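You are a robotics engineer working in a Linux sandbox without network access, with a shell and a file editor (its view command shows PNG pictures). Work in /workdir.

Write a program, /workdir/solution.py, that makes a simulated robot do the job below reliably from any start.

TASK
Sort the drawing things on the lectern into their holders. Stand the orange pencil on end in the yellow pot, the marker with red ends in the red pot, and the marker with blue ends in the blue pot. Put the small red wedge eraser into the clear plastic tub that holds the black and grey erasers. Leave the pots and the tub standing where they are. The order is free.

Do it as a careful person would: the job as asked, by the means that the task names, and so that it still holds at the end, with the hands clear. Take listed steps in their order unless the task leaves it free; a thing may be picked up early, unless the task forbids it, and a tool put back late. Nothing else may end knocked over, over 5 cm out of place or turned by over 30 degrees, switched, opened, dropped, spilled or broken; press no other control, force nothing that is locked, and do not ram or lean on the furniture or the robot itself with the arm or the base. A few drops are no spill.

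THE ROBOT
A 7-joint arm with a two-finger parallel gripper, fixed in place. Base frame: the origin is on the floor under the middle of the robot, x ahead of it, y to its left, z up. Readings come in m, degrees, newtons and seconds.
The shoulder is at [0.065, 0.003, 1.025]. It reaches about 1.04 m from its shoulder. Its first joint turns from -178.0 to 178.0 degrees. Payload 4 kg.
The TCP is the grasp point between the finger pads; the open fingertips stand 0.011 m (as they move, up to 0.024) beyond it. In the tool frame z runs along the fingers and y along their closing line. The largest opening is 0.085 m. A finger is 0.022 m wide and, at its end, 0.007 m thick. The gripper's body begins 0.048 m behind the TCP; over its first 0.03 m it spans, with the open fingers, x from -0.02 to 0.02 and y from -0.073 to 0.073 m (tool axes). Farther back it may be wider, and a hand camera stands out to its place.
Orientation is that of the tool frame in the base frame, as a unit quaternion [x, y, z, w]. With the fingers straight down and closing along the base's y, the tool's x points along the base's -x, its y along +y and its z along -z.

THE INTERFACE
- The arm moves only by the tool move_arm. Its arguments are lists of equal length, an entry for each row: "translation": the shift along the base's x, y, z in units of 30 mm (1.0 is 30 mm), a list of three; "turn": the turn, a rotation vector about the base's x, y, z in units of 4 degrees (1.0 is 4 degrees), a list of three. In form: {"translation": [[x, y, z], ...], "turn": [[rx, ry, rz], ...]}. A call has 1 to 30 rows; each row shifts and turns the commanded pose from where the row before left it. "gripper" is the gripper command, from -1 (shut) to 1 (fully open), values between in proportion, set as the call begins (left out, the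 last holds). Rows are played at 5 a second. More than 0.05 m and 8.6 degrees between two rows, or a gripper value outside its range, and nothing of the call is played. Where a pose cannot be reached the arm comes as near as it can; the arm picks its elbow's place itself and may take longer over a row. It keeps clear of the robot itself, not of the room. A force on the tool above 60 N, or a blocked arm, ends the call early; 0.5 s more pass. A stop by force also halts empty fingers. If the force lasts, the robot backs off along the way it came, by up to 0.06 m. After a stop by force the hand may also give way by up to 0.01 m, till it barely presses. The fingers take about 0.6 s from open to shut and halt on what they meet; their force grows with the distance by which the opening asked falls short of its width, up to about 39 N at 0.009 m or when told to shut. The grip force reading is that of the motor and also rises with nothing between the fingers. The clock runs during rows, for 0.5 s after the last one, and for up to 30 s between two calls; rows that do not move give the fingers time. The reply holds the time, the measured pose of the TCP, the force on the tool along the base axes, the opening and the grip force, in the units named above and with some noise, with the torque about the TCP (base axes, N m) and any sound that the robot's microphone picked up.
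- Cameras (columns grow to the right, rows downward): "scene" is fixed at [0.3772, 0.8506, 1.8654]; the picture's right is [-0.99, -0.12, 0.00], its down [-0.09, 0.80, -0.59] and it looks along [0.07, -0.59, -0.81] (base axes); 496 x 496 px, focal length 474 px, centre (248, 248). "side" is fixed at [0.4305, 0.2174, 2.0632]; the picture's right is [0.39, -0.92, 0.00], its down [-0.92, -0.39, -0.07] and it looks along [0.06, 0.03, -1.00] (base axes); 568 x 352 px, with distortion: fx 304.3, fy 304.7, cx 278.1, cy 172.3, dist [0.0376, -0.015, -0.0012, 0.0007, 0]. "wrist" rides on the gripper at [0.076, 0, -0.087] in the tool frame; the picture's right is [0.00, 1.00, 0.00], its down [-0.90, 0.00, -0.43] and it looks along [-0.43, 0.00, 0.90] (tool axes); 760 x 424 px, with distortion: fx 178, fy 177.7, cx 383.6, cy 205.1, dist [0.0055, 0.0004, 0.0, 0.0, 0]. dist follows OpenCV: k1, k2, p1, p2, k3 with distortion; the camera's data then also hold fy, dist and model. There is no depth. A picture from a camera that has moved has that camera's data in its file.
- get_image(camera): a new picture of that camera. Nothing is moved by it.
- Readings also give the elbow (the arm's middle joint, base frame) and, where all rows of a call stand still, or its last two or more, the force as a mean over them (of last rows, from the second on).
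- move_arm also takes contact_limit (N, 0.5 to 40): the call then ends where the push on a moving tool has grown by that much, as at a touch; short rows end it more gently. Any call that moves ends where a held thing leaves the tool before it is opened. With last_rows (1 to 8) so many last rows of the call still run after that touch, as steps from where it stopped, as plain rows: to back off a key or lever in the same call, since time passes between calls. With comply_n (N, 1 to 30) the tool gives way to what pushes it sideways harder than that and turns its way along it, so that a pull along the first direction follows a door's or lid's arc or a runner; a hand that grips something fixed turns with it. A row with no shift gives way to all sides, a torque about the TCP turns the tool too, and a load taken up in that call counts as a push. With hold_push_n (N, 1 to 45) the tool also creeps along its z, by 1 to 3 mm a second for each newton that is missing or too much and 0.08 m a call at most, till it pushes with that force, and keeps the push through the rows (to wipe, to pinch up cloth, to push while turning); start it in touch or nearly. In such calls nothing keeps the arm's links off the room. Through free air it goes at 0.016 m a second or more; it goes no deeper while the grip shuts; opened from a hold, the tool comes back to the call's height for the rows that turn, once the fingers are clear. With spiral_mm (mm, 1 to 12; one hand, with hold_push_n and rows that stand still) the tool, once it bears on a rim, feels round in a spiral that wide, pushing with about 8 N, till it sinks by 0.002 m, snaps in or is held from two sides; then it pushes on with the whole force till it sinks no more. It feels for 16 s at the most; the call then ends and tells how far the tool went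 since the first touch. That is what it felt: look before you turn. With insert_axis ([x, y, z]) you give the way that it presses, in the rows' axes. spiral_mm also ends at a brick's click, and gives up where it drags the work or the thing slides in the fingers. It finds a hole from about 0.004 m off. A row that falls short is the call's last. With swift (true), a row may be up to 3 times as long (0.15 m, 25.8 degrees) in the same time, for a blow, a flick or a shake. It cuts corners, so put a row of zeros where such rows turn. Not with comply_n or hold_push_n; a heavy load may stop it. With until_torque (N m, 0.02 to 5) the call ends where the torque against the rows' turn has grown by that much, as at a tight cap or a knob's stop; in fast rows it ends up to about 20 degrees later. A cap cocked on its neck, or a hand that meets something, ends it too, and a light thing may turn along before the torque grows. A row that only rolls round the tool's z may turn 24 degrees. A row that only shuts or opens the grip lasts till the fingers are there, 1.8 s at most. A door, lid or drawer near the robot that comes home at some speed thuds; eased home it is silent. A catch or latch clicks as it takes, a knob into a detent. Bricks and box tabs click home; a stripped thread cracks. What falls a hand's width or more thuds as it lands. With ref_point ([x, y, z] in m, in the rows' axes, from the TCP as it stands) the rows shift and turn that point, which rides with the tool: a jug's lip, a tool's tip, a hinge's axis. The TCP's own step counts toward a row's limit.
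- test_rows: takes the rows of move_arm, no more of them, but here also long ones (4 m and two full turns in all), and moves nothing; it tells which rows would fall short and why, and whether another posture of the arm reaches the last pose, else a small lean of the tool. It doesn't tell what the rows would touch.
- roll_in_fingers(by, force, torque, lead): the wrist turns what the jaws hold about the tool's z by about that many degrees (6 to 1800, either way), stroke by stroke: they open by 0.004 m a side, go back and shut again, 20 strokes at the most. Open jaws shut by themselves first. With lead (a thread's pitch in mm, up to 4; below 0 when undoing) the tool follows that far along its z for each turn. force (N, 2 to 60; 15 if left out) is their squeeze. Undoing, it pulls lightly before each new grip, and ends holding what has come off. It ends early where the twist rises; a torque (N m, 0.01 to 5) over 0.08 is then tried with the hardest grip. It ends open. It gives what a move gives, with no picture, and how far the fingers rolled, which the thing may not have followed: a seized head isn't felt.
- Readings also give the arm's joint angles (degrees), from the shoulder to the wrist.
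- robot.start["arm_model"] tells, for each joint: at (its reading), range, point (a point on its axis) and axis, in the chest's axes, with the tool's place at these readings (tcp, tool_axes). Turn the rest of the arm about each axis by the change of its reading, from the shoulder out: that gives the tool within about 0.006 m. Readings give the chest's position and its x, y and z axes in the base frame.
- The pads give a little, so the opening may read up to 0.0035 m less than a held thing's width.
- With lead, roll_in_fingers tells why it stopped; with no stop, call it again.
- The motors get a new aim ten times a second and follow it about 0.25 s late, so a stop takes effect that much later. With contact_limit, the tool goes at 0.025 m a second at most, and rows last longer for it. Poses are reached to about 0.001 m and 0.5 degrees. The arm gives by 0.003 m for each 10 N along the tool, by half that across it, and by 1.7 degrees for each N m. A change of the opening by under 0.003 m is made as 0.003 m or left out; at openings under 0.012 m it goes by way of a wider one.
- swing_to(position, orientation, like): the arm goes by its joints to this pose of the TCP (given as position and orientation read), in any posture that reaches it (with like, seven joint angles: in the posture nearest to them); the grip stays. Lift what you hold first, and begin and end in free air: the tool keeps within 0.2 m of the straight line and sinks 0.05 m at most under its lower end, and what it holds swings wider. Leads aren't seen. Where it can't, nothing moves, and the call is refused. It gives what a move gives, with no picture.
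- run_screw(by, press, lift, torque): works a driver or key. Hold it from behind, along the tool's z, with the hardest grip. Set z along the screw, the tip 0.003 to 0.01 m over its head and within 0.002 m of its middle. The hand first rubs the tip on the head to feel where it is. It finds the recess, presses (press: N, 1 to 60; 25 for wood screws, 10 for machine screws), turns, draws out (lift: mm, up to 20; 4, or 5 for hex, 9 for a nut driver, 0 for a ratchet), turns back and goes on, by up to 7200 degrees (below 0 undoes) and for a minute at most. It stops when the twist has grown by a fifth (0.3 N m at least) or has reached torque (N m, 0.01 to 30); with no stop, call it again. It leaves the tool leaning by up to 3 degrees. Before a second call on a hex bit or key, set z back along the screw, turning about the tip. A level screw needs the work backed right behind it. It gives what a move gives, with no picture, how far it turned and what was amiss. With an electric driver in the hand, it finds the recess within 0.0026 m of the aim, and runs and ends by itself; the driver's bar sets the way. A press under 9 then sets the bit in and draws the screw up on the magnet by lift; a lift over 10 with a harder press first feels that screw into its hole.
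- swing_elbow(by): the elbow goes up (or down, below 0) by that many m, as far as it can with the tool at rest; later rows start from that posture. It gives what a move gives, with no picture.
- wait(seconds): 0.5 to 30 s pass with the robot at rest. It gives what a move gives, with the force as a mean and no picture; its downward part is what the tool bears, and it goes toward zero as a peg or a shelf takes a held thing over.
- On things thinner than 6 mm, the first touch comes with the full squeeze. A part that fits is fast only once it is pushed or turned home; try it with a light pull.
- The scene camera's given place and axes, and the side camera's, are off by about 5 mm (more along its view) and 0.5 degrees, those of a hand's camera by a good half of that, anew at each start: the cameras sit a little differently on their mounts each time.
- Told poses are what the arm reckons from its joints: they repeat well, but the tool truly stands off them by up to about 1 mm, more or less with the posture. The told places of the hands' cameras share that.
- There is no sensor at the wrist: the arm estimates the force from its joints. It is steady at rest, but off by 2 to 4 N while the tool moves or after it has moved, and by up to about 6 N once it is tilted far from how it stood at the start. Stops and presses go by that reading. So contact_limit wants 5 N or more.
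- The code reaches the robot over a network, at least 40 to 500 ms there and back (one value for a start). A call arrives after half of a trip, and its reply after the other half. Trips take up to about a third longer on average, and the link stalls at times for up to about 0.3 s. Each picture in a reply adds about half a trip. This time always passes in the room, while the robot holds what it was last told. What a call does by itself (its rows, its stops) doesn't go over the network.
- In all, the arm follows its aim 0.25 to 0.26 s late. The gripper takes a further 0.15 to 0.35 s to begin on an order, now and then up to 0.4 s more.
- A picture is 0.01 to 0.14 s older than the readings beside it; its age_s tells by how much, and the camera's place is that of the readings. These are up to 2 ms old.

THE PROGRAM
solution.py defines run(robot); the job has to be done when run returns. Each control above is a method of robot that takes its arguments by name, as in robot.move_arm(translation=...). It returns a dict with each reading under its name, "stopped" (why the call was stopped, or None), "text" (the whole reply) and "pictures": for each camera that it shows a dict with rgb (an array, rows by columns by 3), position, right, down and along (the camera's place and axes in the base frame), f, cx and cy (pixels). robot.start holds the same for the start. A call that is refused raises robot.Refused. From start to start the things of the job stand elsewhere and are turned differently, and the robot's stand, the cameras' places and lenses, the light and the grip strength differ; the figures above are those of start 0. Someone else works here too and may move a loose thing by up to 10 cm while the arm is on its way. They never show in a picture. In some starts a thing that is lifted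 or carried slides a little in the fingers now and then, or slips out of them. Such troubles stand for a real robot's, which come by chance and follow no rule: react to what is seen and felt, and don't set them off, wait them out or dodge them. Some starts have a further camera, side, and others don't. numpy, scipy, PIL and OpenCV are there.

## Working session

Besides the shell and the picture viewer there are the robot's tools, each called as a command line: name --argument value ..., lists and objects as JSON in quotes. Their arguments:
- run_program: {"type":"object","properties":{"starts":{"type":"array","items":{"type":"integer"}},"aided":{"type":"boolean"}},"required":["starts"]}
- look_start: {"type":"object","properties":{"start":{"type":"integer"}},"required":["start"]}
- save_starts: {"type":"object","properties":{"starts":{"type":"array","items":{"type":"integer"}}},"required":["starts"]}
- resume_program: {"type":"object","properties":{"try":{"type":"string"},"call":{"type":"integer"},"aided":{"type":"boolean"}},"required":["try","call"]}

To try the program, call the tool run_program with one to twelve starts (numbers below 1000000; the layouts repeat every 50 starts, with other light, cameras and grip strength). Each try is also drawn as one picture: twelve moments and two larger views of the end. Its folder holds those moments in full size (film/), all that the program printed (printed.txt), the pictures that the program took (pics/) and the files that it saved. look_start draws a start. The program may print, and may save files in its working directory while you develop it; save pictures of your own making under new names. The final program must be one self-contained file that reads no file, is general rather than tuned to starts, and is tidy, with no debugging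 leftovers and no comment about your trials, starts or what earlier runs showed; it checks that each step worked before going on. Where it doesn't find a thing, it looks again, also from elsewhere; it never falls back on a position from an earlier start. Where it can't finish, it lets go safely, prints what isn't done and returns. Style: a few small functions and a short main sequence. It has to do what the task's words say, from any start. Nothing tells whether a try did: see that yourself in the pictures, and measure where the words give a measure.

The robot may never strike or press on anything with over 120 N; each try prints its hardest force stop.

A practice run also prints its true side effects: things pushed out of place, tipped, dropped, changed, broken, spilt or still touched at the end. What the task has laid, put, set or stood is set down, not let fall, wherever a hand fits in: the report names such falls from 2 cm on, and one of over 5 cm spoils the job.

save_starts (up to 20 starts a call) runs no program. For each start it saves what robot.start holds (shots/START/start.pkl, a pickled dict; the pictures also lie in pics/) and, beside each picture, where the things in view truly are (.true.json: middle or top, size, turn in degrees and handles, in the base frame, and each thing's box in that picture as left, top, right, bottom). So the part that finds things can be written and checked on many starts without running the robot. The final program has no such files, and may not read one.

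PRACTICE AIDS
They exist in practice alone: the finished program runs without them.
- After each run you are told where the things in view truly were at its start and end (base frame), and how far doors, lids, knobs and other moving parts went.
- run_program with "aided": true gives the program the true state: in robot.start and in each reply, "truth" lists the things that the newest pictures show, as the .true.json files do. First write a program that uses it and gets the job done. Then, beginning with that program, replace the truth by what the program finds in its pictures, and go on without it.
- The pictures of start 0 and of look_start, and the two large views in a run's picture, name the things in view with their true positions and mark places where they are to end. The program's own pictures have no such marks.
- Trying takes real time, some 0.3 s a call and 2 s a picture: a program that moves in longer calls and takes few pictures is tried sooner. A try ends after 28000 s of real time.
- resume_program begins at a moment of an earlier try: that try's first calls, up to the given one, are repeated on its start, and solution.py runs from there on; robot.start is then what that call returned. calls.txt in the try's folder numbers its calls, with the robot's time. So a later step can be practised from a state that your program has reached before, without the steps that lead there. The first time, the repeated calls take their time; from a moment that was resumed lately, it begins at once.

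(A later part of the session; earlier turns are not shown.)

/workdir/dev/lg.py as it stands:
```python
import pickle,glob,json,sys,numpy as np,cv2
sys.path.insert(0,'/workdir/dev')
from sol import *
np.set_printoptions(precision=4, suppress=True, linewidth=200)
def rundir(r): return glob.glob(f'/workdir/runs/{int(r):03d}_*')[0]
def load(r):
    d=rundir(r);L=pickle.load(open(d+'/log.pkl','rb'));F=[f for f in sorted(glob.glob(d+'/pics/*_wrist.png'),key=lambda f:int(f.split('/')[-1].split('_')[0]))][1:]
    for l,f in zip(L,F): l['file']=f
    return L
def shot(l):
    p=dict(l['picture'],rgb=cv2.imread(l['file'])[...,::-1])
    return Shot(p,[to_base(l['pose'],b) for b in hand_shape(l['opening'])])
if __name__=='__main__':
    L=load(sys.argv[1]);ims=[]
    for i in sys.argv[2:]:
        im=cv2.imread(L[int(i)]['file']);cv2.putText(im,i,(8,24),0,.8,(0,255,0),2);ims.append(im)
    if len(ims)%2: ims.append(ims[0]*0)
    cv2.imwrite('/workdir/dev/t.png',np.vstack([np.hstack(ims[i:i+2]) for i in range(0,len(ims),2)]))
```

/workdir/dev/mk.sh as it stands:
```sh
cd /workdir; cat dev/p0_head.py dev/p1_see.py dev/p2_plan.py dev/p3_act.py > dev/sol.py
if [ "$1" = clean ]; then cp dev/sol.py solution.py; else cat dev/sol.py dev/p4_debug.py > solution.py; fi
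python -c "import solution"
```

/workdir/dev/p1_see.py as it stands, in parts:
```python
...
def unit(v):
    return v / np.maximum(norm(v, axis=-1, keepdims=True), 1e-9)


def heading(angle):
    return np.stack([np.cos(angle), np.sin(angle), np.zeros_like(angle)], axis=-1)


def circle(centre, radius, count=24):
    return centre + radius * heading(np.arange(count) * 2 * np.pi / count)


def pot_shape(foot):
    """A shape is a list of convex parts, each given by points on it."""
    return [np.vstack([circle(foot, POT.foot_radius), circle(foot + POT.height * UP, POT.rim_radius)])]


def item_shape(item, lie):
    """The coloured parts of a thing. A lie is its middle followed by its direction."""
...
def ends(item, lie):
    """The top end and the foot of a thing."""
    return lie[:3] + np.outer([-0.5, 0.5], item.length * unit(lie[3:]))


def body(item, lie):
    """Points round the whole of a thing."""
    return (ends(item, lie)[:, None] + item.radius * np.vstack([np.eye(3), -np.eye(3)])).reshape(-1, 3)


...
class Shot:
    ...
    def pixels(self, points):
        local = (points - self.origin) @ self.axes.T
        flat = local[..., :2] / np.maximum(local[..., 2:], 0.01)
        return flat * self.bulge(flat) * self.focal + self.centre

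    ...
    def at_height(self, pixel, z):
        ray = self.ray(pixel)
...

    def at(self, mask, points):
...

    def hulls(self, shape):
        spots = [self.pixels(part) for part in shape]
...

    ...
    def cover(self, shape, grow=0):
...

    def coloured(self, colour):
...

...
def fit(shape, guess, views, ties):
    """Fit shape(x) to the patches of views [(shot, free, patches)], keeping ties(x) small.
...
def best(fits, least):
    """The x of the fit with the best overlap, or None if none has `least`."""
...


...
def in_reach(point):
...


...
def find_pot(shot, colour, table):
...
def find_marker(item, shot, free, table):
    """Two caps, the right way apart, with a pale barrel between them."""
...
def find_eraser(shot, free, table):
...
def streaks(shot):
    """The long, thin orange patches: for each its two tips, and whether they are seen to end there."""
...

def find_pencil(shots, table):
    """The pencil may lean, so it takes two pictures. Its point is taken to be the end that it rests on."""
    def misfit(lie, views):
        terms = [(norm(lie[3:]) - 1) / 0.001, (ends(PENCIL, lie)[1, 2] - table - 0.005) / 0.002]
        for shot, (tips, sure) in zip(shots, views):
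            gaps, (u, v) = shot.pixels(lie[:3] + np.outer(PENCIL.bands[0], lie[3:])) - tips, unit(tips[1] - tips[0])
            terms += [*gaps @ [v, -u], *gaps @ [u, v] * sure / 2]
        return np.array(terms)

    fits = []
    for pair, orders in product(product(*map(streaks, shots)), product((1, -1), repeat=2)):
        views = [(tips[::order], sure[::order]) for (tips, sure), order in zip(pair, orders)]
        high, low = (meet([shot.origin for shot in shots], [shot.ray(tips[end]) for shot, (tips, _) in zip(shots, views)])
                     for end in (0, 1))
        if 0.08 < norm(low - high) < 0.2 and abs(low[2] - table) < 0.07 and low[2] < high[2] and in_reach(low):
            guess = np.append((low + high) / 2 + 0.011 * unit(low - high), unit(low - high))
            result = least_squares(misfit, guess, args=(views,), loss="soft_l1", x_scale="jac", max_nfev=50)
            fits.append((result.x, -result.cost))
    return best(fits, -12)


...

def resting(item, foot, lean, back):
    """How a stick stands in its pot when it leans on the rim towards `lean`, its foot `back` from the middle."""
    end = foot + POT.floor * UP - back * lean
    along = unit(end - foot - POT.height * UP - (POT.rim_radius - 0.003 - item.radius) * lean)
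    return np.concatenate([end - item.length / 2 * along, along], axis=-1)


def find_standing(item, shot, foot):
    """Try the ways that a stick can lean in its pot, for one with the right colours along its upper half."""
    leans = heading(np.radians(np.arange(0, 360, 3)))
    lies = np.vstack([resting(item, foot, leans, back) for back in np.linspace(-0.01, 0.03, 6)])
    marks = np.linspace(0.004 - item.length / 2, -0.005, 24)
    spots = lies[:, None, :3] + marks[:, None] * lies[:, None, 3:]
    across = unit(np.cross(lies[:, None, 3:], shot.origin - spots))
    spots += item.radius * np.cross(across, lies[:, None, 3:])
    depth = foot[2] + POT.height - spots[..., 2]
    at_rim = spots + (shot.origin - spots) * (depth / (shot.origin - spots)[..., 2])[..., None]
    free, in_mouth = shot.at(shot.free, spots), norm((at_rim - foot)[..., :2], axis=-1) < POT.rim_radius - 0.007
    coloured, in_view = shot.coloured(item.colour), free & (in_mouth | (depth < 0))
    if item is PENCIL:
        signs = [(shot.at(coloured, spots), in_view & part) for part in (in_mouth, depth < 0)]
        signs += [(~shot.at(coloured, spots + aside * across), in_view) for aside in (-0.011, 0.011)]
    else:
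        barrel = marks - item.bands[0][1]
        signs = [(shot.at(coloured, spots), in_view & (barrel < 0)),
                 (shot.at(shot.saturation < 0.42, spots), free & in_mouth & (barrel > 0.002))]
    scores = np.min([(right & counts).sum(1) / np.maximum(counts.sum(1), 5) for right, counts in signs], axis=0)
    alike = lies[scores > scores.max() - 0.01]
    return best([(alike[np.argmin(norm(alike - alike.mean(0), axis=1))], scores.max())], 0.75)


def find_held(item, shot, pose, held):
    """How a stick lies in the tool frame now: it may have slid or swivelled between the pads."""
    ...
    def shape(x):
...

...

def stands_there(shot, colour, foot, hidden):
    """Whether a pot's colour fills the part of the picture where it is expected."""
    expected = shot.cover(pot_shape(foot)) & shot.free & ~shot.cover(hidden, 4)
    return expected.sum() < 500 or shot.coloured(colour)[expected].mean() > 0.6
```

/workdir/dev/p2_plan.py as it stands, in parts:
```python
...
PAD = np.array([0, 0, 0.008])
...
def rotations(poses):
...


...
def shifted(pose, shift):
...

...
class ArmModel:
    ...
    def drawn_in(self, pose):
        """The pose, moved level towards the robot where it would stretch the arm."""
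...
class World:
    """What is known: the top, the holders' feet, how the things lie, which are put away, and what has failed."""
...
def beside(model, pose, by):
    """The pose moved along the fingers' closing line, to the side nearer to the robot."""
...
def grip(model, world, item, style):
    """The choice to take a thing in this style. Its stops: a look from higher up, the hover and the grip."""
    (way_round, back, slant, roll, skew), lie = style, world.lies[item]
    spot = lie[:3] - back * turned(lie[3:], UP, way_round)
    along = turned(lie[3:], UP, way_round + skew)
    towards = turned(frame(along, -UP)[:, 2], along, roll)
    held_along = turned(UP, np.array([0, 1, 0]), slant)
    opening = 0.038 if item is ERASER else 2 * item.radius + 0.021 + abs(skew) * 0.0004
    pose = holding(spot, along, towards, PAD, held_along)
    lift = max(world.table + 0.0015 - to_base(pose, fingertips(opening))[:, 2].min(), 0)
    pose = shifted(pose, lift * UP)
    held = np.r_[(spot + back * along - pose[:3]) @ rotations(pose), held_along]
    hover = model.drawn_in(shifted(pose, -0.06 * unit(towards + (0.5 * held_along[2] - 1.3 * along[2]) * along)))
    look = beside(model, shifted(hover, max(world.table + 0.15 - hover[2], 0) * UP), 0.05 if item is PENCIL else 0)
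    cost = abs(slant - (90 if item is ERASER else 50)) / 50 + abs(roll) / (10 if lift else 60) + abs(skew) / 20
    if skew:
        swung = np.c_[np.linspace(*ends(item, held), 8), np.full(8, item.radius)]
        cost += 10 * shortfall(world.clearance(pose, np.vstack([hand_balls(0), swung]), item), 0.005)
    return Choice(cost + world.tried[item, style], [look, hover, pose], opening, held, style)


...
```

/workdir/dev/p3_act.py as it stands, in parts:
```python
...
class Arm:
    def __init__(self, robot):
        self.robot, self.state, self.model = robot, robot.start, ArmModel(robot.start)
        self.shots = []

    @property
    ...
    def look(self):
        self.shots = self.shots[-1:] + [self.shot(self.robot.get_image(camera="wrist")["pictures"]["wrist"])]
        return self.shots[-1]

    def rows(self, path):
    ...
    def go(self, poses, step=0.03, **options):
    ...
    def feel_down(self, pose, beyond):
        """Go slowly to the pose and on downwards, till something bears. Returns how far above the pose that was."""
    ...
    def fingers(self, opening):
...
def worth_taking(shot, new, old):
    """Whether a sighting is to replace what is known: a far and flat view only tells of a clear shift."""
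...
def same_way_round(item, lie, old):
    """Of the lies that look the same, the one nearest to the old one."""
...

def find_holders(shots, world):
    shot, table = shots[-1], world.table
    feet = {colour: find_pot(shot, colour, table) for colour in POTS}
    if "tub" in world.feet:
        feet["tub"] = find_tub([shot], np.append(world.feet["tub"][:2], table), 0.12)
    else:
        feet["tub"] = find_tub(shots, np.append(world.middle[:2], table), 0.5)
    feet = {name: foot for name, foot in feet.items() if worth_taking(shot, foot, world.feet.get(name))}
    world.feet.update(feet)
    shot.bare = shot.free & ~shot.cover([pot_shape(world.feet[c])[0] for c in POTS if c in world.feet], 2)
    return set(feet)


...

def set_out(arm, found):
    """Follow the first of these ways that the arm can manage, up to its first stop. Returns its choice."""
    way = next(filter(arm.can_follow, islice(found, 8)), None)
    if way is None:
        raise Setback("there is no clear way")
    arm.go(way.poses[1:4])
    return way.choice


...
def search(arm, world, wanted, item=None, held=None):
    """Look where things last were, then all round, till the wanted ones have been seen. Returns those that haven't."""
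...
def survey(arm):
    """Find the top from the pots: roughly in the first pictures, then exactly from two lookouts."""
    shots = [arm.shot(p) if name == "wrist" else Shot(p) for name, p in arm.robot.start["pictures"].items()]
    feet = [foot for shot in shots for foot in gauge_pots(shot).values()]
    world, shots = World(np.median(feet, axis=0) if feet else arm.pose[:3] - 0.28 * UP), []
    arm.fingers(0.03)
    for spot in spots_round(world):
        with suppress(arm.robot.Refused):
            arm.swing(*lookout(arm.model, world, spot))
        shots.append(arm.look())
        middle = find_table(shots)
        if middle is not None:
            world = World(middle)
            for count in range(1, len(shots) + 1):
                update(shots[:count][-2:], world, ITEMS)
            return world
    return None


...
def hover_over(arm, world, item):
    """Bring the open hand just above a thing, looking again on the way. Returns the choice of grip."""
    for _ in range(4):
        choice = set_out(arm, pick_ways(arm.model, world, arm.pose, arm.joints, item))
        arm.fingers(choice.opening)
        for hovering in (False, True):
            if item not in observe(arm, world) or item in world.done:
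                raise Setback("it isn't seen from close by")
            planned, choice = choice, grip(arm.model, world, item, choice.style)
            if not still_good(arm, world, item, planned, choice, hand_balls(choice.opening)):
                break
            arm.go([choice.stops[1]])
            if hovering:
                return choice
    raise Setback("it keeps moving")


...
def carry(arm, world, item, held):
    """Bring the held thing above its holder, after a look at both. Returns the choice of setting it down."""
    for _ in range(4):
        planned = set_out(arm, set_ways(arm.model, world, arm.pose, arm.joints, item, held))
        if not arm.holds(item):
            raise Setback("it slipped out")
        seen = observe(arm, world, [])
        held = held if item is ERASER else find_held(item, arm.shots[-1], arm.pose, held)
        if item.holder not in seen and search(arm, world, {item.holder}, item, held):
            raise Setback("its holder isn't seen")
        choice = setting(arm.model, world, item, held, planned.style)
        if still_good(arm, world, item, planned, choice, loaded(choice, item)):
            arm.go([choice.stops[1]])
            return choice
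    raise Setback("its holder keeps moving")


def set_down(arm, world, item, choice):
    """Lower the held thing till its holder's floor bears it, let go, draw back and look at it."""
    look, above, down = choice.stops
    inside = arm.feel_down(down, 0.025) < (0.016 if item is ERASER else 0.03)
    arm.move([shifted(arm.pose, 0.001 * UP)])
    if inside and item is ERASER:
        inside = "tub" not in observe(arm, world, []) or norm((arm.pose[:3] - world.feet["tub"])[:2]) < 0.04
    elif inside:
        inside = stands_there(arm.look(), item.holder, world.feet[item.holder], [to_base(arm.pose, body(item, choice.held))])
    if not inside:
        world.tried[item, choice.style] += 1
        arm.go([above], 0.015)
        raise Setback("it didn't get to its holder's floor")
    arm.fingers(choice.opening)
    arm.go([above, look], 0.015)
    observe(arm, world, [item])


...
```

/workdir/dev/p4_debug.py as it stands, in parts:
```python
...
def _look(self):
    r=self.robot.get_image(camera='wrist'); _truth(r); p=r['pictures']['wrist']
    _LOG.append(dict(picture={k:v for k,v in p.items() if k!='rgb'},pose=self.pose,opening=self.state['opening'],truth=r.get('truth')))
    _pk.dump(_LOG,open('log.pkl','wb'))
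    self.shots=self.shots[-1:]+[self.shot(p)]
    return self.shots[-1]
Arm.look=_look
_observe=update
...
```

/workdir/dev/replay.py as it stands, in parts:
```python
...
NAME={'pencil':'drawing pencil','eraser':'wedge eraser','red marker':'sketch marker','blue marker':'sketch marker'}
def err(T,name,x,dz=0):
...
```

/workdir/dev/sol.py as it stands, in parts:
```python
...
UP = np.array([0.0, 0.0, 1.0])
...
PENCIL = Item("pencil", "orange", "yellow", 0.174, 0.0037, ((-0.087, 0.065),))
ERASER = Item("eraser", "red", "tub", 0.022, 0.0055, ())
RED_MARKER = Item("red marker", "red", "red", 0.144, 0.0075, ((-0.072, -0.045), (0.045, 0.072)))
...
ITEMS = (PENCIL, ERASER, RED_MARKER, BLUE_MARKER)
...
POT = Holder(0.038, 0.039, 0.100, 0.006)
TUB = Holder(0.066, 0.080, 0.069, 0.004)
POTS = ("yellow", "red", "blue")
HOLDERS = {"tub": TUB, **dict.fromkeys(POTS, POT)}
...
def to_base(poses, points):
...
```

```bash
cd /workdir/dev; cat > theld.py <<'EOF'
from lg import *
L=load(sys.argv[1]);l=L[int(sys.argv[2])];s=shot(l);item=[i for i in ITEMS if i.name==l['item']][0]
print([t for t in l['truth'] if 'pencil' in t['name']])
im=cv2.imread(l['file']);K=3;im=cv2.resize(im,None,fx=K,fy=K,interpolation=cv2.INTER_CUBIC)
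h=find_held(item,s,l['pose'],l['held']);print(l['held'],h)
for hh,c in((l['held'],(0,255,0)),(h,(255,0,0))):
    for o in s.hulls([to_base(l['pose'],p) for p in item_shape(item,hh)]): cv2.polylines(im,[np.int32((o+.5)*K)],True,c,1)
m=s.coloured(item.colour)&s.free
im2=cv2.resize(np.uint8(np.dstack([m*255,s.free*80,m*255])),None,fx=K,fy=K,interpolation=cv2.INTER_NEAREST)
cv2.imwrite('t.png',np.hstack([im[:1000,900:1400],im2[:1000,900:1400]]))
EOF
python theld.py 6 11
```

```text
[{'name': 'drawing pencil', 'centre': [0.4, 0.046, 1.162], 'size': [0.174, 0.008, 0.007], 'yaw': 104.0, 'tilt': 61, 'foot_top_z': [1.084, 1.239]}]
[ 0.0369 -0.      0.0338  0.8192  0.      0.5736] [ 0.0287 -0.      0.0213  0.9022  0.      0.4313]
```

View /workdir/dev/t.png

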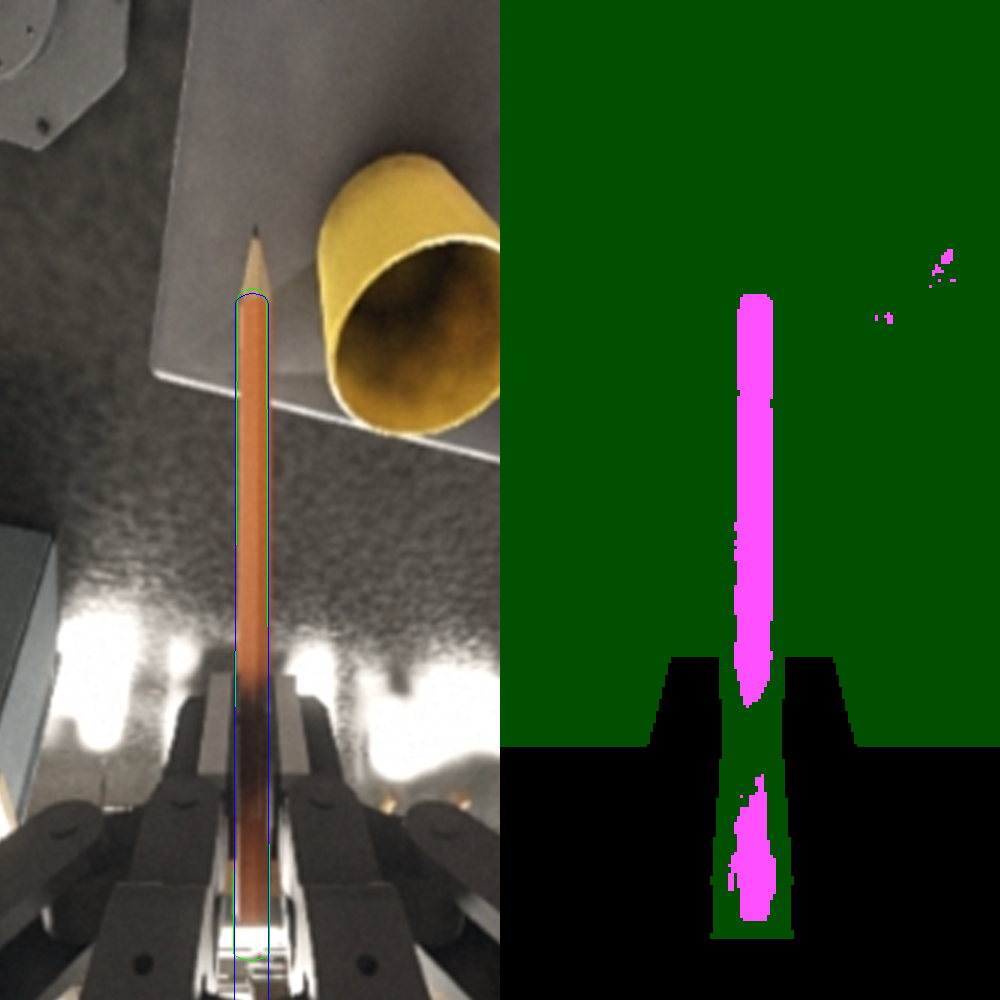

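```bash
cd /workdir/dev; cat > tstand.py <<'EOF'
from lg import *
from replay import err,NAME
L=load(sys.argv[1]);item=ITEMS[int(sys.argv[2])];ims=[]
for i in map(int,sys.argv[3:]):
    l=L[i];s=shot(l);foot=l['feet'][item.holder]
    lie=find_standing(item,s,foot);K=2
    im=cv2.resize(cv2.imread(l['file']),None,fx=K,fy=K,interpolation=cv2.INTER_CUBIC)
    if lie is not None:
        print(i,err(l['truth'],NAME[item.name],lie));a,b=np.int32((s.pixels(ends(item,lie))+.5)*K);cv2.line(im,a,b,(0,255,0),1);cv2.circle(im,a,4,(0,255,0),1)
    c=np.int32(s.pixels(foot+.1*UP)*K)+300;im=np.pad(im,((300,300),(300,300),(0,0)));im=im[max(c[1]-240,0):,max(c[0]-250,0):][:480,:500];im=np.pad(im,((0,480-len(im)),(0,500-im.shape[1]),(0,0))).copy()
    cv2.putText(im,str(i),(8,24),0,.8,(0,255,0),2);ims.append(im)
while len(ims)%3: ims.append(ims[0]*0)
cv2.imwrite('t.png',np.vstack([np.hstack(ims[i:i+3]) for i in range(0,len(ims),3)]))
EOF
python tstand.py 6 0 13 18 22 23 30 34
python - <<'EOF'
import glob,json,numpy as np
for s in range(0,30,3):
    T={}
    for f in glob.glob(f'/workdir/shots/{s}/pics/*.true.json'):
        for t in json.load(open(f))['things']: T[t['name']]=t
    p,t=T['drawing pencil'],T['plastic tub']
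    print(s,p['centre'],p.get('tilt'),p['yaw'],p['foot_top_z'],np.round(np.array(p['centre'])-t['centre'],3),np.hypot(*(np.array(p['centre'])-t['centre'])[:2]).round(4))
EOF
```

```text
13 [-2 -2  5]
18 [9 1 1]
22 [ -9 -54  -1]
23 [-15 -13  -1]
30 [ 26 -48   6]
34 [  2 -51   1]
0 [0.71, 0.031, 0.987] 25 90.0 [0.946, 1.027] [ 0.    -0.014  0.008] 0.014
3 [0.71, 0.031, 0.987] 25 90.0 [0.946, 1.027] [ 0.    -0.014  0.008] 0.014
6 [0.66, 0.031, 0.987] 25 90.0 [0.946, 1.027] [ 0.    -0.014  0.008] 0.014
9 [0.71, 0.031, 0.987] 25 90.0 [0.946, 1.027] [ 0.    -0.014  0.008] 0.014
12 [0.71, 0.031, 0.987] 25 90.0 [0.946, 1.027] [ 0.    -0.014  0.008] 0.014
15 [0.71, 0.031, 0.987] 25 90.0 [0.946, 1.027] [ 0.    -0.014  0.008] 0.014
18 [0.66, 0.081, 0.987] 25 90.0 [0.946, 1.027] [ 0.    -0.014  0.008] 0.014
21 [0.66, 0.031, 0.987] 25 90.0 [0.946, 1.027] [ 0.    -0.014  0.008] 0.014
24 [0.71, 0.081, 0.987] 25 90.0 [0.946, 1.027] [ 0.    -0.014  0.008] 0.014
27 [0.66, 0.031, 0.987] 25 90.0 [0.946, 1.027] [ 0.    -0.014  0.008] 0.014
```

View /workdir/dev/t.png

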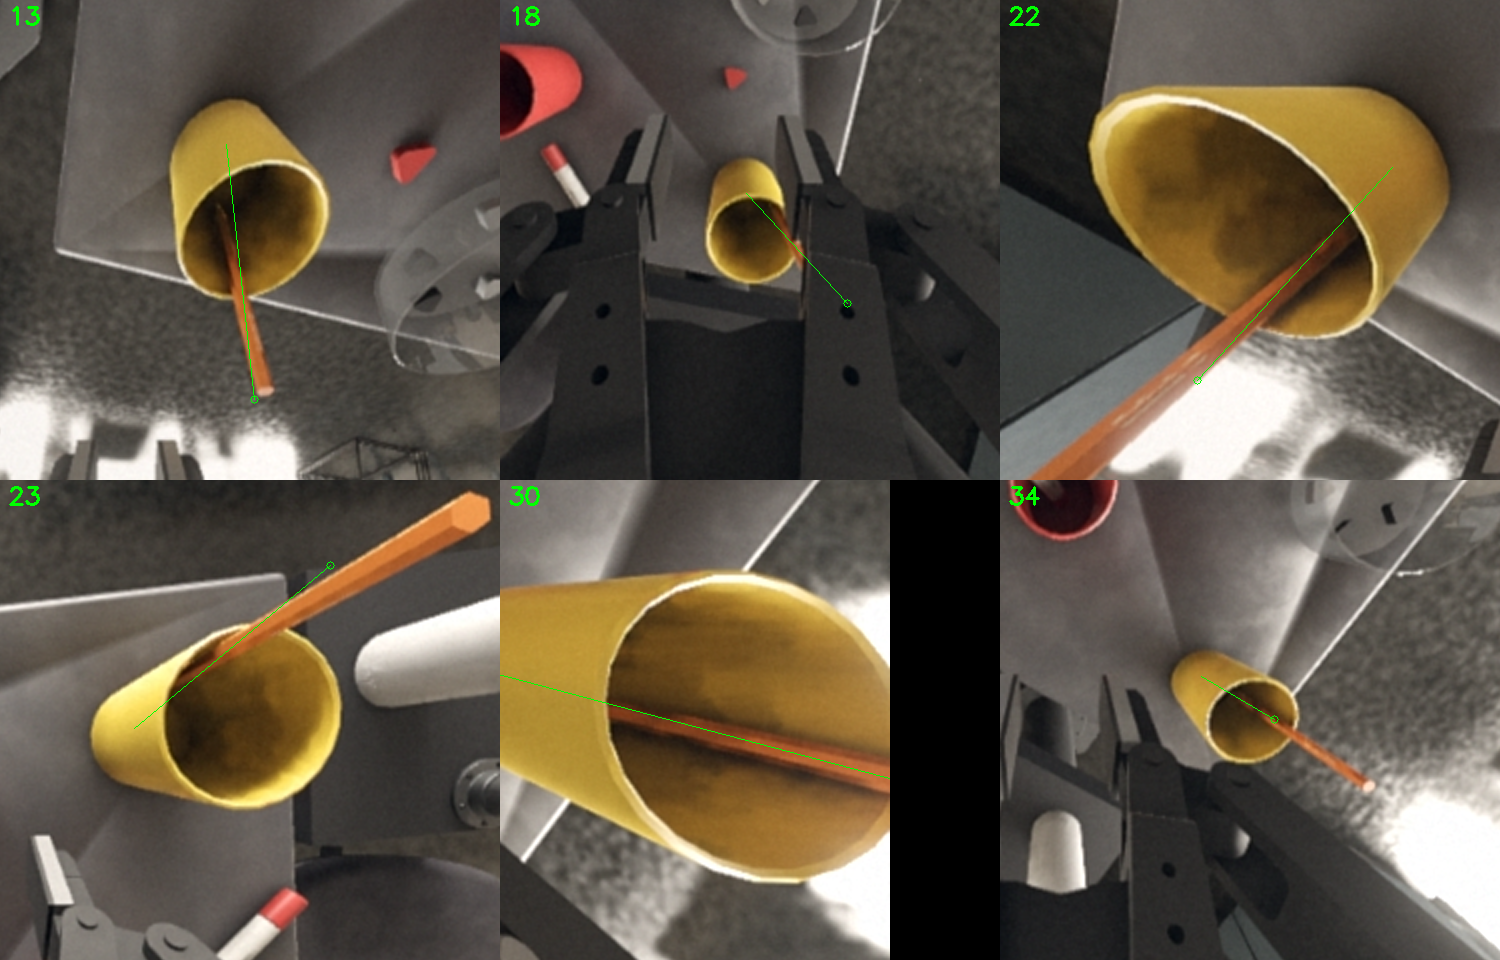

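```bash
cd /workdir/dev; python - <<'EOF'
import re
s=open('p1_see.py').read()
a=s.index('def find_pencil(');b=s.index('def resting(')
s=s[:a]+'''def find_pencil(shot, table, tub):
    """The pencil either lies flat, or rests its point in the tub and leans on the rim."""
    def misfit(lie, tips, sure, leaning):
        marks = np.array(PENCIL.bands[0]) + (0 if leaning else 0.011)
        gaps, (u, v) = shot.pixels(lie[:3] + np.outer(marks, lie[3:])) - tips, unit(tips[1] - tips[0])
        short = gaps @ [u, v] * [1, -1]
        top, point = ends(PENCIL, lie) - np.append(tub[:2], table + PENCIL.radius)
        rests = [point[2] / 0.002, top[2] / 0.002]
        if leaning:
            at_rim = point + (top - point) * (TUB.height - point[2]) / max(top[2] - point[2], 0.01)
            rests[1:] = (norm(at_rim[:2]) - TUB.rim_radius) / 0.004, (norm(point[:2]) - TUB.foot_radius) / 0.008
        return np.r_[gaps @ [v, -u], np.where(sure, short, np.maximum(short, 0)) / 3, rests, (norm(lie[3:]) - 1) / 0.001]

    fits = []
    for (tips, sure), order, leaning in product(streaks(shot), (1, -1), (True, False)):
        tips, sure = tips[::order], sure[::order]
        high, low = shot.at_height(tips[0], table + 0.075 * leaning), shot.at_height(tips[1], table + 0.01)
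        in_tub = norm((low - tub)[:2]) < TUB.rim_radius
        if 0.07 < norm(low - high) < 0.2 and in_reach(low) and leaning == in_tub and sure.any():
            guess = np.append((low + high) / 2, unit(low - high))
            result = least_squares(misfit, guess, args=(tips, sure, leaning), loss="soft_l1", x_scale="jac", max_nfev=50)
            fits.append((result.x, leaning - result.cost))
    return best(fits, -4)


def find_tub(shot, table, last):
    """The tub has no colour: look for the edges of its rim and floor, as two rings one above the other."""
    step, scores = 0.001, []
    span = 0.085 + min(shot.origin[2] - table, 0.4)
    offsets = np.meshgrid(*[np.arange(-span, span, step)] * 2)
    grid = np.append(shot.origin[:2], table) + np.stack([*offsets, 0 * offsets[0]], axis=-1)
    x, y = np.meshgrid(*[np.arange(-85, 86) * step] * 2)
    for radius, height in ((TUB.rim_radius, TUB.height), (TUB.foot_radius, TUB.floor)):
        where = np.float32(shot.pixels(grid + height * UP))
        grey = cv2.GaussianBlur(cv2.remap(np.log(shot.rgb.mean(2) + 0.05), where, None, cv2.INTER_LINEAR), (0, 0), 1)
        valid = cv2.erode(cv2.remap(np.float32(shot.free), where, None, cv2.INTER_NEAREST), np.ones((7, 7)))
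        slope = cv2.Scharr(grey, -1, 1, 0) / 32 + 1j * cv2.Scharr(grey, -1, 0, 1) / 32
        edges = np.complex64(valid * slope ** 2 / (abs(slope) ** 2 + 0.012 ** 2))
        ring = np.exp(-((np.hypot(x, y) - radius) / 0.0015) ** 2)
        ring = np.complex64(ring * np.exp(2j * np.arctan2(y, x)) / ring.sum())
        scores.append(sum(cv2.matchTemplate(part(edges), part(ring), cv2.TM_CCORR) for part in (np.real, np.imag)))
    feet, score = grid[85:-85, 85:-85].reshape(-1, 3), np.minimum(*scores).ravel()
    if last is not None:
        score += 0.07 * (norm(feet - last, axis=1) < 0.12) + 0.1 * (norm(feet - last, axis=1) < 0.015)
    return best([(feet[score.argmax()], score.max())], 0.48)


'''+s[b:]
a=s.index('def find_standing(');b=s.index('def stands_there(')
s=s[:a]+'''def find_standing(item, shot, foot, last):
    """Try the ways that a stick can lean in its pot, for one with the right colours along its upper half."""
    leans = heading(np.radians(np.arange(0, 360, 3)))
    lies = np.vstack([resting(item, foot, leans, back) for back in np.linspace(-0.01, 0.03, 6)])
    marks = np.append(np.linspace(0.004 - item.length / 2, -0.005, 24), -0.012 - item.length / 2)
    spots = lies[:, None, :3] + marks[:, None] * lies[:, None, 3:]
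    across = unit(np.cross(lies[:, None, 3:], shot.origin - spots))
    spots += item.radius * np.cross(across, lies[:, None, 3:])
    depth = foot[2] + POT.height - spots[..., 2]
    at_rim = spots + (shot.origin - spots) * (depth / (shot.origin - spots)[..., 2])[..., None]
    free = shot.at(shot.free, spots) & (marks > -item.length / 2)
    in_mouth = norm((at_rim - foot)[..., :2], axis=-1) < POT.rim_radius - 0.007
    coloured, in_view = shot.coloured(item.colour), free & (in_mouth | (depth < 0))
    if item is PENCIL:
        signs = [(shot.at(coloured, spots), in_view & part) for part in (in_mouth, depth < 0)]
        signs += [(~shot.at(coloured, spots + aside * across), in_view) for aside in (-0.011, 0.011)]
    else:
        barrel = marks - item.bands[0][1]
        signs = [(shot.at(coloured, spots), in_view & (barrel < 0)),
                 (shot.at(shot.saturation < 0.42, spots), free & in_mouth & (barrel > 0.002))]
    scores = np.min([(right & counts).sum(1) / np.maximum(counts.sum(1), 5) for right, counts in signs], axis=0)
    goes_on = shot.at(coloured, spots[:, -1]) & (item is PENCIL or ~in_mouth[:, -1])
    change = 0 if last is None else norm(lies[:, 3:] - last[3:], axis=1)
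    return lies[np.argmax(scores - 0.3 * goes_on - 0.2 * change)] if scores.max() >= 0.75 else None


def find_held(item, shot, pose, held):
    """How a stick lies in the tool frame now: it may have slid or swivelled between the pads."""
    def moved(x):
        swivel = Rotation.from_rotvec([0, x[3], 0])
        return np.r_[PAD + swivel.apply(held[:3] - PAD + x[0] * held[3:] + [0, x[1], x[2]]), swivel.apply(held[3:])]

    def shape(x):
        return [to_base(pose, part) for part in item_shape(item, moved(x))]

    slab = np.vstack([body(item, moved([slide, side, 0, swivel])) for slide, side, swivel
                      in product((-0.03, 0.04), (-0.004, 0.004), (-0.6, 0, 0.6))])
    shaded = np.array(list(product((-0.03, 0.012), (-0.03, 0.03), (-0.05, 0.024))))
    free = shot.bare & shot.cover([to_base(pose, slab)]) & ~shot.cover([to_base(pose, shaded)])
    patches = shot.patches(item.colour, free)[:1]
    if not patches:
        return held
    x = best([fit(shape, np.zeros(4), [(shot, free, patches)], lambda x: x / (0.01, 0.003, 0.002, 0.15))], 0.5)
    return held if x is None else moved(x * [1, 0, 1, 1])


'''+s[b:]
open('p1_see.py','w').write(s)

s=open('p3_act.py').read()
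a=s.index('def find_holders(');b=s.index('def set_out(')
s=s[:a]+'''def find_holders(shot, world):
    feet = {colour: find_pot(shot, colour, world.table) for colour in POTS}
    feet["tub"] = find_tub(shot, world.table, world.feet.get("tub"))
    feet = {name: foot for name, foot in feet.items() if worth_taking(shot, foot, world.feet.get(name))}
    world.feet.update(feet)
    shot.bare = shot.free & ~shot.cover([pot_shape(world.feet[c])[0] for c in POTS if c in world.feet], 2)
    return set(feet)


def find_item(shot, world, item, seen):
    """How a thing lies, or None, and whether that is in its holder."""
    tub = world.feet.get("tub")
    if item is ERASER:
        caps = [body(RED_MARKER, world.lies[RED_MARKER])] if RED_MARKER in world.lies else []
        lie = find_eraser(shot, shot.bare & ~shot.cover(caps, 3), world.table)
        return lie, lie is not None and tub is not None and norm((lie[:3] - tub)[:2]) < TUB.foot_radius
    lie = find_standing(item, shot, world.feet[item.holder], world.lies.get(item)) if item.holder in seen else None
    if lie is not None:
        return lie, True
    if item is PENCIL:
        return None if tub is None else find_pencil(shot, world.table, tub), False
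    return find_marker(item, shot, shot.bare, world.table), False


def update(shot, world, items):
    """Bring the holders and these things up to date from a picture. Returns what was seen well."""
    seen = find_holders(shot, world)
    for item in sorted(items, key=lambda item: item is ERASER):
        lie, put_away = find_item(shot, world, item, seen)
        if worth_taking(shot, lie, world.lies.get(item)):
            world.lies[item] = lie if put_away else same_way_round(item, lie, world.lies.get(item))
            world.done = world.done | {item} if put_away else world.done - {item}
            seen.add(item)
    return seen


def observe(arm, world, items=ITEMS):
    return update(arm.look(), world, items)


'''+s[b:]
s=s.replace('''        self.shots = []
''','')
s=s.replace('''        self.shots = self.shots[-1:] + [self.shot(self.robot.get_image(camera="wrist")["pictures"]["wrist"])]
        return self.shots[-1]
''','''        return self.shot(self.robot.get_image(camera="wrist")["pictures"]["wrist"])
''')
s=s.replace('''            for count in range(1, len(shots) + 1):
                update(shots[:count][-2:], world, ITEMS)
            return world
''','''            seen = set().union(*(update(shot, world, ITEMS) for shot in shots))
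            search(arm, world, {*HOLDERS, *ITEMS} - seen)
            return world
''')
s=s.replace('''        seen = observe(arm, world, [])
        held = held if item is ERASER else find_held(item, arm.shots[-1], arm.pose, held)
''','''        shot = arm.look()
        seen = update(shot, world, [])
        held = held if item is ERASER else find_held(item, shot, arm.pose, held)
''')
s=s.replace("inside = arm.feel_down(down, 0.025)","inside = arm.feel_down(down, 0.035)")
s=s.replace('''    arm.fingers(choice.opening)
    arm.go([above, look], 0.015)
''','''    arm.fingers(choice.opening)
    world.lies[item] = np.r_[to_base(arm.pose, choice.held[None, :3])[0], rotations(arm.pose) @ choice.held[3:]]
    arm.go([above, look], 0.015)
''')
open('p3_act.py','w').write(s)

s=open('p2_plan.py').read()
s=s.replace('''    look = beside(model, shifted(hover, max(world.table + 0.15 - hover[2], 0) * UP), 0.05 if item is PENCIL else 0)
''','''    look = model.drawn_in(shifted(hover, max(world.table + 0.15 - hover[2], 0.02) * UP))
''')
open('p2_plan.py','w').write(s)

s=open('p4_debug.py').read()
s=s.replace('''    self.shots=self.shots[-1:]+[self.shot(p)]
    return self.shots[-1]
''','''    return self.shot(p)
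''')
open('p4_debug.py','w').write(s)
EOF
cat > replay.py <<'EOF'
from lg import *
import time
NAME={'pencil':'drawing pencil','eraser':'wedge eraser','red marker':'sketch marker','blue marker':'sketch marker'}
def err(T,name,x,dz=0):
    c=[np.array(t['centre'])-x[:3]-[0,0,dz] for t in T or [] if t['name']==name]
    return np.round(min(c,key=norm)*1000).astype(int) if c else np.round(x[:3],3)
if __name__=='__main__':
  L=load(sys.argv[1]);a,b=map(int,sys.argv[2:4]);w=None
  for i,l in enumerate(L[:b]):
    if i<a: continue
    s=shot(l);t0=time.time()
    if w is None:
        k=next(k for k in L[i:] if 'table' in k);w=World(np.r_[.5,.2,k['table']])
    w.table=l.get('table',w.table);seen=update(s,w,[it for it in ITEMS if it.name in l.get('items',[it.name])]);T=l['truth']
    print(i,*[f'{n[:3]}{err(T,"plastic tub" if n=="tub" else "brush pot",w.feet[n],.034 if n=="tub" else .05)}' for n in HOLDERS if n in seen],*[f'{it.name[:3].upper()}{"*" if it in w.done else ""}{err(T,NAME[it.name],w.lies[it])}' for it in ITEMS if it in seen],f'{time.time()-t0:.1f}s')
    if 'held' in l:
        it=[k for k in ITEMS if k.name==l['item']][0];h=find_held(it,s,l['pose'],l['held']);print('   held',h-l['held'],err(T,NAME[it.name],to_base(l['pose'],h[None,:3])[0]),err(T,NAME[it.name],to_base(l['pose'],l['held'][None,:3])[0]))
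EOF
sh mk.sh; python replay.py 6 0 99; python replay.py 5 0 99
```

```text
0 red[ 2  5 -1] blu[ 3  6 -1] ERA[ 6  1 -2] BLU[ 3  9 -2] 0.9s
1 tub[ 6  2 -1] yel[ 4  3 -1] red[ 3  4 -1] blu[ 3  7 -1] PEN[5 1 0] ERA[ 6  1 -2] 0.8s
2 tub[ 8  4 -1] yel[ 5  1 -1] red[ 3  4 -1] PEN[6 1 0] ERA[ 6  0 -2] RED[ 3  4 -2] 0.6s
3 tub[ 2  4 -1] yel[-2  2 -1] PEN[-1  2  0] ERA[ 1  2 -2] 0.4s
4 tub[ 3  0 -1] yel[ 1 -2 -1] PEN[ 3 -2  0] ERA[ 3 -4 -2] 0.4s
5 tub[ 7  3 -1] yel[ 5  1 -1] red[ 4  4 -1] PEN[6 1 0] ERA[ 6  0 -2] RED[ 3  4 -2] 0.6s
6 tub[ 2  4 -1] yel[-3  3 -1] PEN[1 2 0] ERA[ 0  2 -2] 0.4s
7 tub[ 8  3 -1] yel[ 6  1 -1] red[ 3  5 -1] PEN[6 1 0] ERA[ 6  1 -2] RED[ 3  5 -2] 0.6s
8 tub[ 6  3 -1] red[ 3  4 -1] PEN[5 1 0] ERA[ 5  0 -2] 0.6s
9 tub[ 2  4 -1] yel[-3  2 -1] PEN[-1  2  0] ERA[ 0  2 -2] 0.4s
10 tub[ 0  3 -1] yel[-1  2 -1] PEN[ 0  2 -1] ERA[ 0  1 -2] 0.4s
11 yel[-2  5 -1] 0.2s
   held [-0.0073  0.     -0.0114  0.0722  0.     -0.1202] [  1  -1 -18] [ 1 -2 -5]
12 yel[-1  4 -2] ERA[ 1 -1 -2] 0.4s
13 yel[-2  4 -1] PEN*[-2 -2  5] 0.2s
14 tub[ 7  2 -1] red[ 3  4 -1] blu[ 3  7 -1] ERA[ 6  1 -2] 0.6s
15 tub[ 5  1 -1] red[ 3  2 -1] blu[ 2  5 -1] 0.3s
16 tub[ 2  1 -1] yel[ 1  4 -1] ERA[ 1  1 -2] 0.5s
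17 yel[ 0  2 -1] ERA[ 1 -1 -2] 0.7s
18 tub[ 5  1 -1] yel[ 6  2 -1] red[ 3  3 -1] blu[ 3  5 -1] PEN*[ 6 -2  3] ERA[ 6  0 -2] 0.7s
19 tub[ 4 -1 -1] red[ 2 -3 -1] PEN[282 -83  86] ERA[ 3 -3 -2] RED[ 1 -1 -2] 0.5s
20 tub[ 6  1 -1] ERA[ 3 -3 -2] 0.4s
21 tub[ 5  3 -1] yel[ 5  1 -1] red[ 3  3 -1] blu[ 2  5 -1] ERA[ 6  0 -2] 0.6s
22 tub[-1  2 -1] yel[-1  0 -1] PEN*[ -9 -54  -1] ERA[ 0  0 -2] 0.6s
23 tub[ 4  0 -1] yel[ 1 -2 -1] PEN*[-15 -13  -1] ERA[ 2 -4 -2] 0.4s
24 tub[ 6 -1 -1] yel[-1 -1 -1] PEN*[-16 -13  -1] ERA[ 3 -3 -2] 0.4s
25 0.2s
26 0.1s
27 ERA[5 3 1] 0.4s
28 tub[4 4 1] yel[3 6 1] red[2 4 1] PEN*[6 1 8] RED[2 4 1] BLU[3 7 1] 0.4s
29 yel[1 4 1] red[3 4 1] PEN*[ 3 -5 11] RED[3 4 1] 0.3s
30 yel[1 3 1] PEN*[ 29 -50   1] RED[2 3 1] 0.2s
31 red[ 1 -3  1] blu[ 0 -5  1] 0.2s
   held [-0.0048  0.     -0.0086  0.05    0.     -0.0989] [  1  -2 -13] [ 1 -2 -3]
32 red[ 2 -3  1] ERA[ 147 -166    5] RED*[ -3 -17   1] 0.3s
33 blu[-1 -7  1] 0.3s
34 tub[5 4 1] yel[4 6 1] red[2 3 1] blu[2 5 1] PEN*[  1 -50   3] RED*[-1  2  1] BLU[2 7 1] 0.4s
35 red[2 5 1] blu[1 5 1] ERA[6 6 1] RED*[3 5 1] BLU[2 6 1] 0.6s
36 BLU[-1  4  1] 0.3s
37 BLU[-1  3  1] 0.2s
38 yel[-3  2  1] red[-4  2  1] blu[-5  0  1] 0.2s
   held [ 0.0026  0.     -0.0048  0.0037  0.     -0.1009] [ 2  1 -3] [-3  3  0]
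39 blu[-3  1  1] 0.1s
40 yel[-3  2  1] red[-4  2  1] blu[-6  0  1] BLU*[ 2 -3 10] 0.2s
41 tub[4 3 1] blu[2 4 1] ERA[10  5  1] BLU*[ 7 20  4] 0.6s
42 tub[7 4 1] yel[6 2 1] blu[3 4 1] PEN*[5 2 2] BLU*[  2 -15   1] 0.4s
43 tub[5 4 1] yel[4 6 1] red[3 2 1] blu[2 5 1] ERA[ 122 -279    5] RED*[-2  3  1] BLU*[19 12 10] 0.5s
0 red[ 2  5 -2] blu[ 2  6 -2] ERA[ 5  1 -2] RED[ 3  3 -2] BLU[ 3  8 -2] 0.8s
1 tub[ 6  2 -2] yel[ 5  3 -2] red[ 3  4 -2] blu[ 3  8 -2] PEN[ 6  1 -1] ERA[ 6  1 -2] RED[ 3  4 -2] 0.5s
2 tub[ 6  2 -2] red[ 2  3 -2] blu[ 2  6 -2] PEN[ 5  2 -1] ERA[ 5  1 -2] RED[ 4  3 -2] BLU[ 3  9 -2] 0.6s
3 red[ 2  5 -2] blu[ 4  5 -2] BLU[ 3  8 -2] 0.3s
4 tub[ 6  1 -2] yel[ 4  3 -2] red[ 3  4 -2] blu[ 2  7 -2] PEN[ 5  1 -1] ERA[ 5  0 -2] 0.6s
5 tub[ 2  3 -2] yel[-1  1 -2] PEN[ 1  2 -1] ERA[ 0  1 -2] 0.4s
6 tub[ 1  2 -2] yel[-1  2 -2] PEN[ 0  2 -1] ERA[ 0  0 -2] 0.5s
7 tub[ 1  3 -2] yel[-1  2 -2] PEN[ 2 -4  0] ERA[ 0  0 -2] 0.4s
8 tub[ 1  1 -2] PEN[ 0  2 -1] ERA[-1  0 -2] 0.4s
9 0.1s
10 0.2s
11 0.1s
12 tub[ 6  2 -2] yel[ 3  4 -2] red[ 2  3 -2] blu[ 2  6 -2] ERA[ 5  2 -2] RED[ 3  3 -2] BLU[ 3  9 -2] 0.6s
13 red[ 3  4 -2] blu[ 4  5 -2] BLU[ 3  8 -2] 0.5s
14 tub[ 6  1 -2] red[ 3  4 -2] blu[ 2  7 -2] ERA[ 5  0 -2] 0.5s
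15 blu[ 2  5 -2] BLU[ 2  7 -2] 0.4s
16 red[ 3  4 -2] blu[ 4  4 -2] BLU[ 4  5 -2] 0.4s
17 tub[ 7  1 -2] yel[ 3  2 -2] red[ 4  6 -2] ERA[ 7  1 -2] RED[ 4  5 -2] 0.6s
18 red[ 2  5 -2] blu[ 5  7 -2] RED[ 1  4 -2] 0.6s
19 tub[ 6  1 -2] yel[ 3  4 -2] red[ 2  3 -2] blu[ 2  6 -2] ERA[ 5  2 -2] RED[ 3  3 -2] BLU[ 3  9 -2] 0.6s
20 red[ 2  4 -2] blu[ 3  5 -2] BLU[ 3  7 -2] 0.5s
21 tub[ 6  2 -2] red[ 3  4 -2] blu[ 2  7 -2] ERA[ 5  0 -2] 0.6s
22 blu[ 2  4 -2] BLU[ 2  7 -2] 0.3s
23 red[ 3  5 -2] blu[ 4  4 -2] BLU[ 3  6 -2] 0.3s
24 tub[ 7  1 -2] yel[ 4  2 -2] red[ 5  6 -2] ERA[ 7  1 -2] RED[ 4  5 -2] 0.6s
25 red[ 2  5 -2] blu[ 5  7 -2] RED[ 2  4 -2] 0.6s
26 tub[ 7  1 -2] yel[ 3  4 -2] red[ 2  3 -2] blu[ 2  5 -2] ERA[ 5  1 -2] RED[ 2  3 -2] BLU[ 3  9 -2] 0.6s
27 tub[ 5  1 -2] ERA[ 4 -2 -2] 0.3s
28 tub[ 4  2 -2] ERA[ 4 -2 -2] 0.3s
29 tub[ 3 -2  2] 0.2s
30 tub[ 3 -1  2] 0.2s
31 tub[ 3 -2  2] ERA*[ 5 -2  5] 0.3s
32 tub[5 4 2] yel[4 6 2] red[2 3 2] blu[1 4 2] ERA*[1 9 5] RED[4 4 1] BLU[3 7 1] 0.6s
33 yel[0 4 2] red[2 3 2] RED[2 4 1] 0.5s
34 yel[1 4 2] RED[2 3 1] 0.5s
35 yel[-4  6  1] red[-5  2  1] 0.2s
   held [-0.0035 -0.     -0.0039  0.0157  0.     -0.0282] [ 2 -1 -9] [ 1  0 -4]
36 yel[-3  5  1] 0.2s
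   held [0. 0. 0. 0. 0. 0.] [-2  3 -1] [-2  3 -1]
37 yel[-4  6  1] 0.2s
38 tub[5 4 1] yel[3 6 1] red[2 3 1] blu[1 4 1] ERA*[1 8 5] BLU[2 7 1] 0.7s
39 blu[-2  4  1] BLU[-1  4  1] 0.2s
40 BLU[-1  5  1] 0.2s
41 0.1s
42 0.1s
43 0.1s
44 tub[5 3 1] yel[3 6 1] red[2 3 1] blu[1 4 1] ERA*[1 8 5] RED*[ 9 -7  8] BLU[3 7 1] 0.6s
45 blu[-3  5  1] BLU[-1  5  1] 0.2s
46 BLU[0 4 1] 0.2s
47 0.1s
48 0.1s
49 0.1s
50 tub[4 4 1] yel[3 6 1] red[2 3 1] blu[1 4 1] ERA*[1 8 4] RED*[ 9 -7  7] BLU[3 7 0] 0.6s
51 red[1 6 1] blu[1 5 1] RED*[6 0 5] BLU[2 6 0] 0.5s
52 tub[5 2 1] yel[7 4 1] red[4 2 1] blu[3 3 1] ERA*[4 4 4] RED*[19  3  5] 0.5s
53 blu[2 4 1] ERA*[3 8 4] BLU[3 6 0] 0.5s
54 blu[1 5 1] BLU[2 6 0] 0.8s
55 tub[6 1 1] yel[3 1 1] red[4 3 1] ERA*[4 2 4] 0.8s
56 red[0 6 1] blu[2 7 1] RED*[6 2 5] 0.9s
57 tub[5 4 1] yel[3 6 1] red[2 3 1] blu[2 4 1] ERA*[1 8 4] RED*[4 6 0] BLU[3 7 0] 0.6s
58 red[1 6 1] blu[2 5 1] RED*[3 9 0] BLU[3 7 0] 0.6s
59 tub[5 2 1] yel[6 5 1] red[4 3 1] blu[3 4 1] ERA*[3 5 4] RED*[19  3  5] 0.5s
60 blu[2 4 1] ERA*[2 7 4] BLU[3 6 0] 0.6s
61 blu[2 5 1] BLU[3 6 0] 0.6s
62 tub[7 0 1] yel[3 1 1] red[4 3 1] ERA*[4 2 4] 0.6s
63 red[0 6 1] blu[2 6 1] RED*[3 2 3] 0.5s
64 tub[5 3 1] yel[3 6 1] red[2 3 1] blu[1 4 1] ERA*[1 8 4] BLU[3 7 0] 0.6s
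65 red[1 5 1] blu[1 5 1] RED*[4 1 3] BLU[2 6 0] 0.6s
66 tub[5 2 1] red[4 3 1] blu[2 4 1] ERA*[4 4 4] RED*[18  3  5] 0.5s
67 blu[2 4 1] ERA*[3 7 4] BLU[3 6 0] 0.6s
68 blu[1 5 1] BLU[2 5 0] 0.6s
69 tub[7 0 1] yel[3 1 1] red[4 3 1] ERA*[4 2 4] 0.6s
70 red[0 6 1] blu[1 6 1] RED*[3 2 3] 0.6s
71 tub[4 4 1] yel[3 6 1] red[2 3 1] blu[1 4 1] ERA*[1 8 4] RED*[ 6 -4  5] BLU[3 8 0] 0.5s
72 red[1 6 1] blu[1 5 1] RED*[ 6 -1  5] BLU[3 6 0] 0.6s
73 tub[6 2 1] red[4 3 1] blu[3 5 1] ERA*[4 4 4] RED*[  7 -10   5] 0.5s
74 blu[2 4 1] ERA*[2 8 4] BLU[3 6 0] 0.5s
75 blu[1 5 1] BLU[3 6 0] 0.6s
76 tub[6 0 1] yel[4 1 1] red[4 3 1] ERA*[4 2 4] 0.7s
77 red[0 6 1] blu[2 7 1] RED*[ 3 -4  5] 0.5s
78 tub[5 3 1] yel[3 6 1] red[2 3 1] blu[1 4 1] ERA*[1 8 4] RED*[4 6 0] BLU[3 7 0] 0.5s
79 red[2 6 1] blu[2 5 1] RED*[3 8 0] BLU[3 7 0] 0.4s
80 tub[5 1 1] red[4 2 1] blu[3 4 1] ERA*[3 5 4] RED*[19  3  5] 0.6s
81 blu[2 4 1] ERA*[3 8 4] BLU[2 6 0] 0.5s
82 blu[1 5 1] BLU[3 6 0] 0.6s
83 tub[6 1 1] yel[3 1 1] red[4 3 1] ERA*[4 2 4] 0.5s
84 red[0 6 1] blu[1 6 1] RED*[3 2 3] 0.7s
85 tub[5 4 1] yel[3 6 1] red[2 3 1] blu[1 4 1] ERA*[1 8 4] RED*[4 6 0] BLU[3 8 0] 0.5s
86 red[1 6 1] blu[1 5 1] RED*[2 7 0] BLU[2 7 0] 0.5s
87 tub[5 2 1] red[4 2 1] blu[1 3 1] ERA*[4 5 4] RED*[18  2  5] 0.6s
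88 blu[2 4 1] ERA*[2 8 4] BLU[3 6 0] 0.6s
89 blu[1 5 1] BLU[3 6 0] 0.4s
90 tub[6 1 1] yel[3 2 1] red[4 4 1] ERA*[4 2 4] 0.6s
91 red[0 6 1] blu[1 7 1] RED*[2 2 3] 0.5s
92 tub[5 4 1] yel[3 6 1] red[2 3 1] blu[2 4 1] ERA*[1 9 4] BLU[3 7 0] 0.5s
93 red[2 6 1] blu[1 5 1] RED*[4 2 3] BLU[2 7 0] 0.7s
94 tub[4 3 1] yel[6 4 1] red[4 3 1] blu[2 4 1] ERA*[3 5 4] RED*[19  3  5] 0.6s
95 blu[2 4 1] ERA*[3 6 4] BLU[2 6 0] 0.5s
96 blu[1 5 1] BLU[2 6 0] 0.8s
97 tub[6 1 1] yel[3 1 1] red[4 3 1] ERA*[4 2 4] 0.6s
98 red[0 6 1] blu[1 7 1] RED*[2 2 3] 1.0s
```

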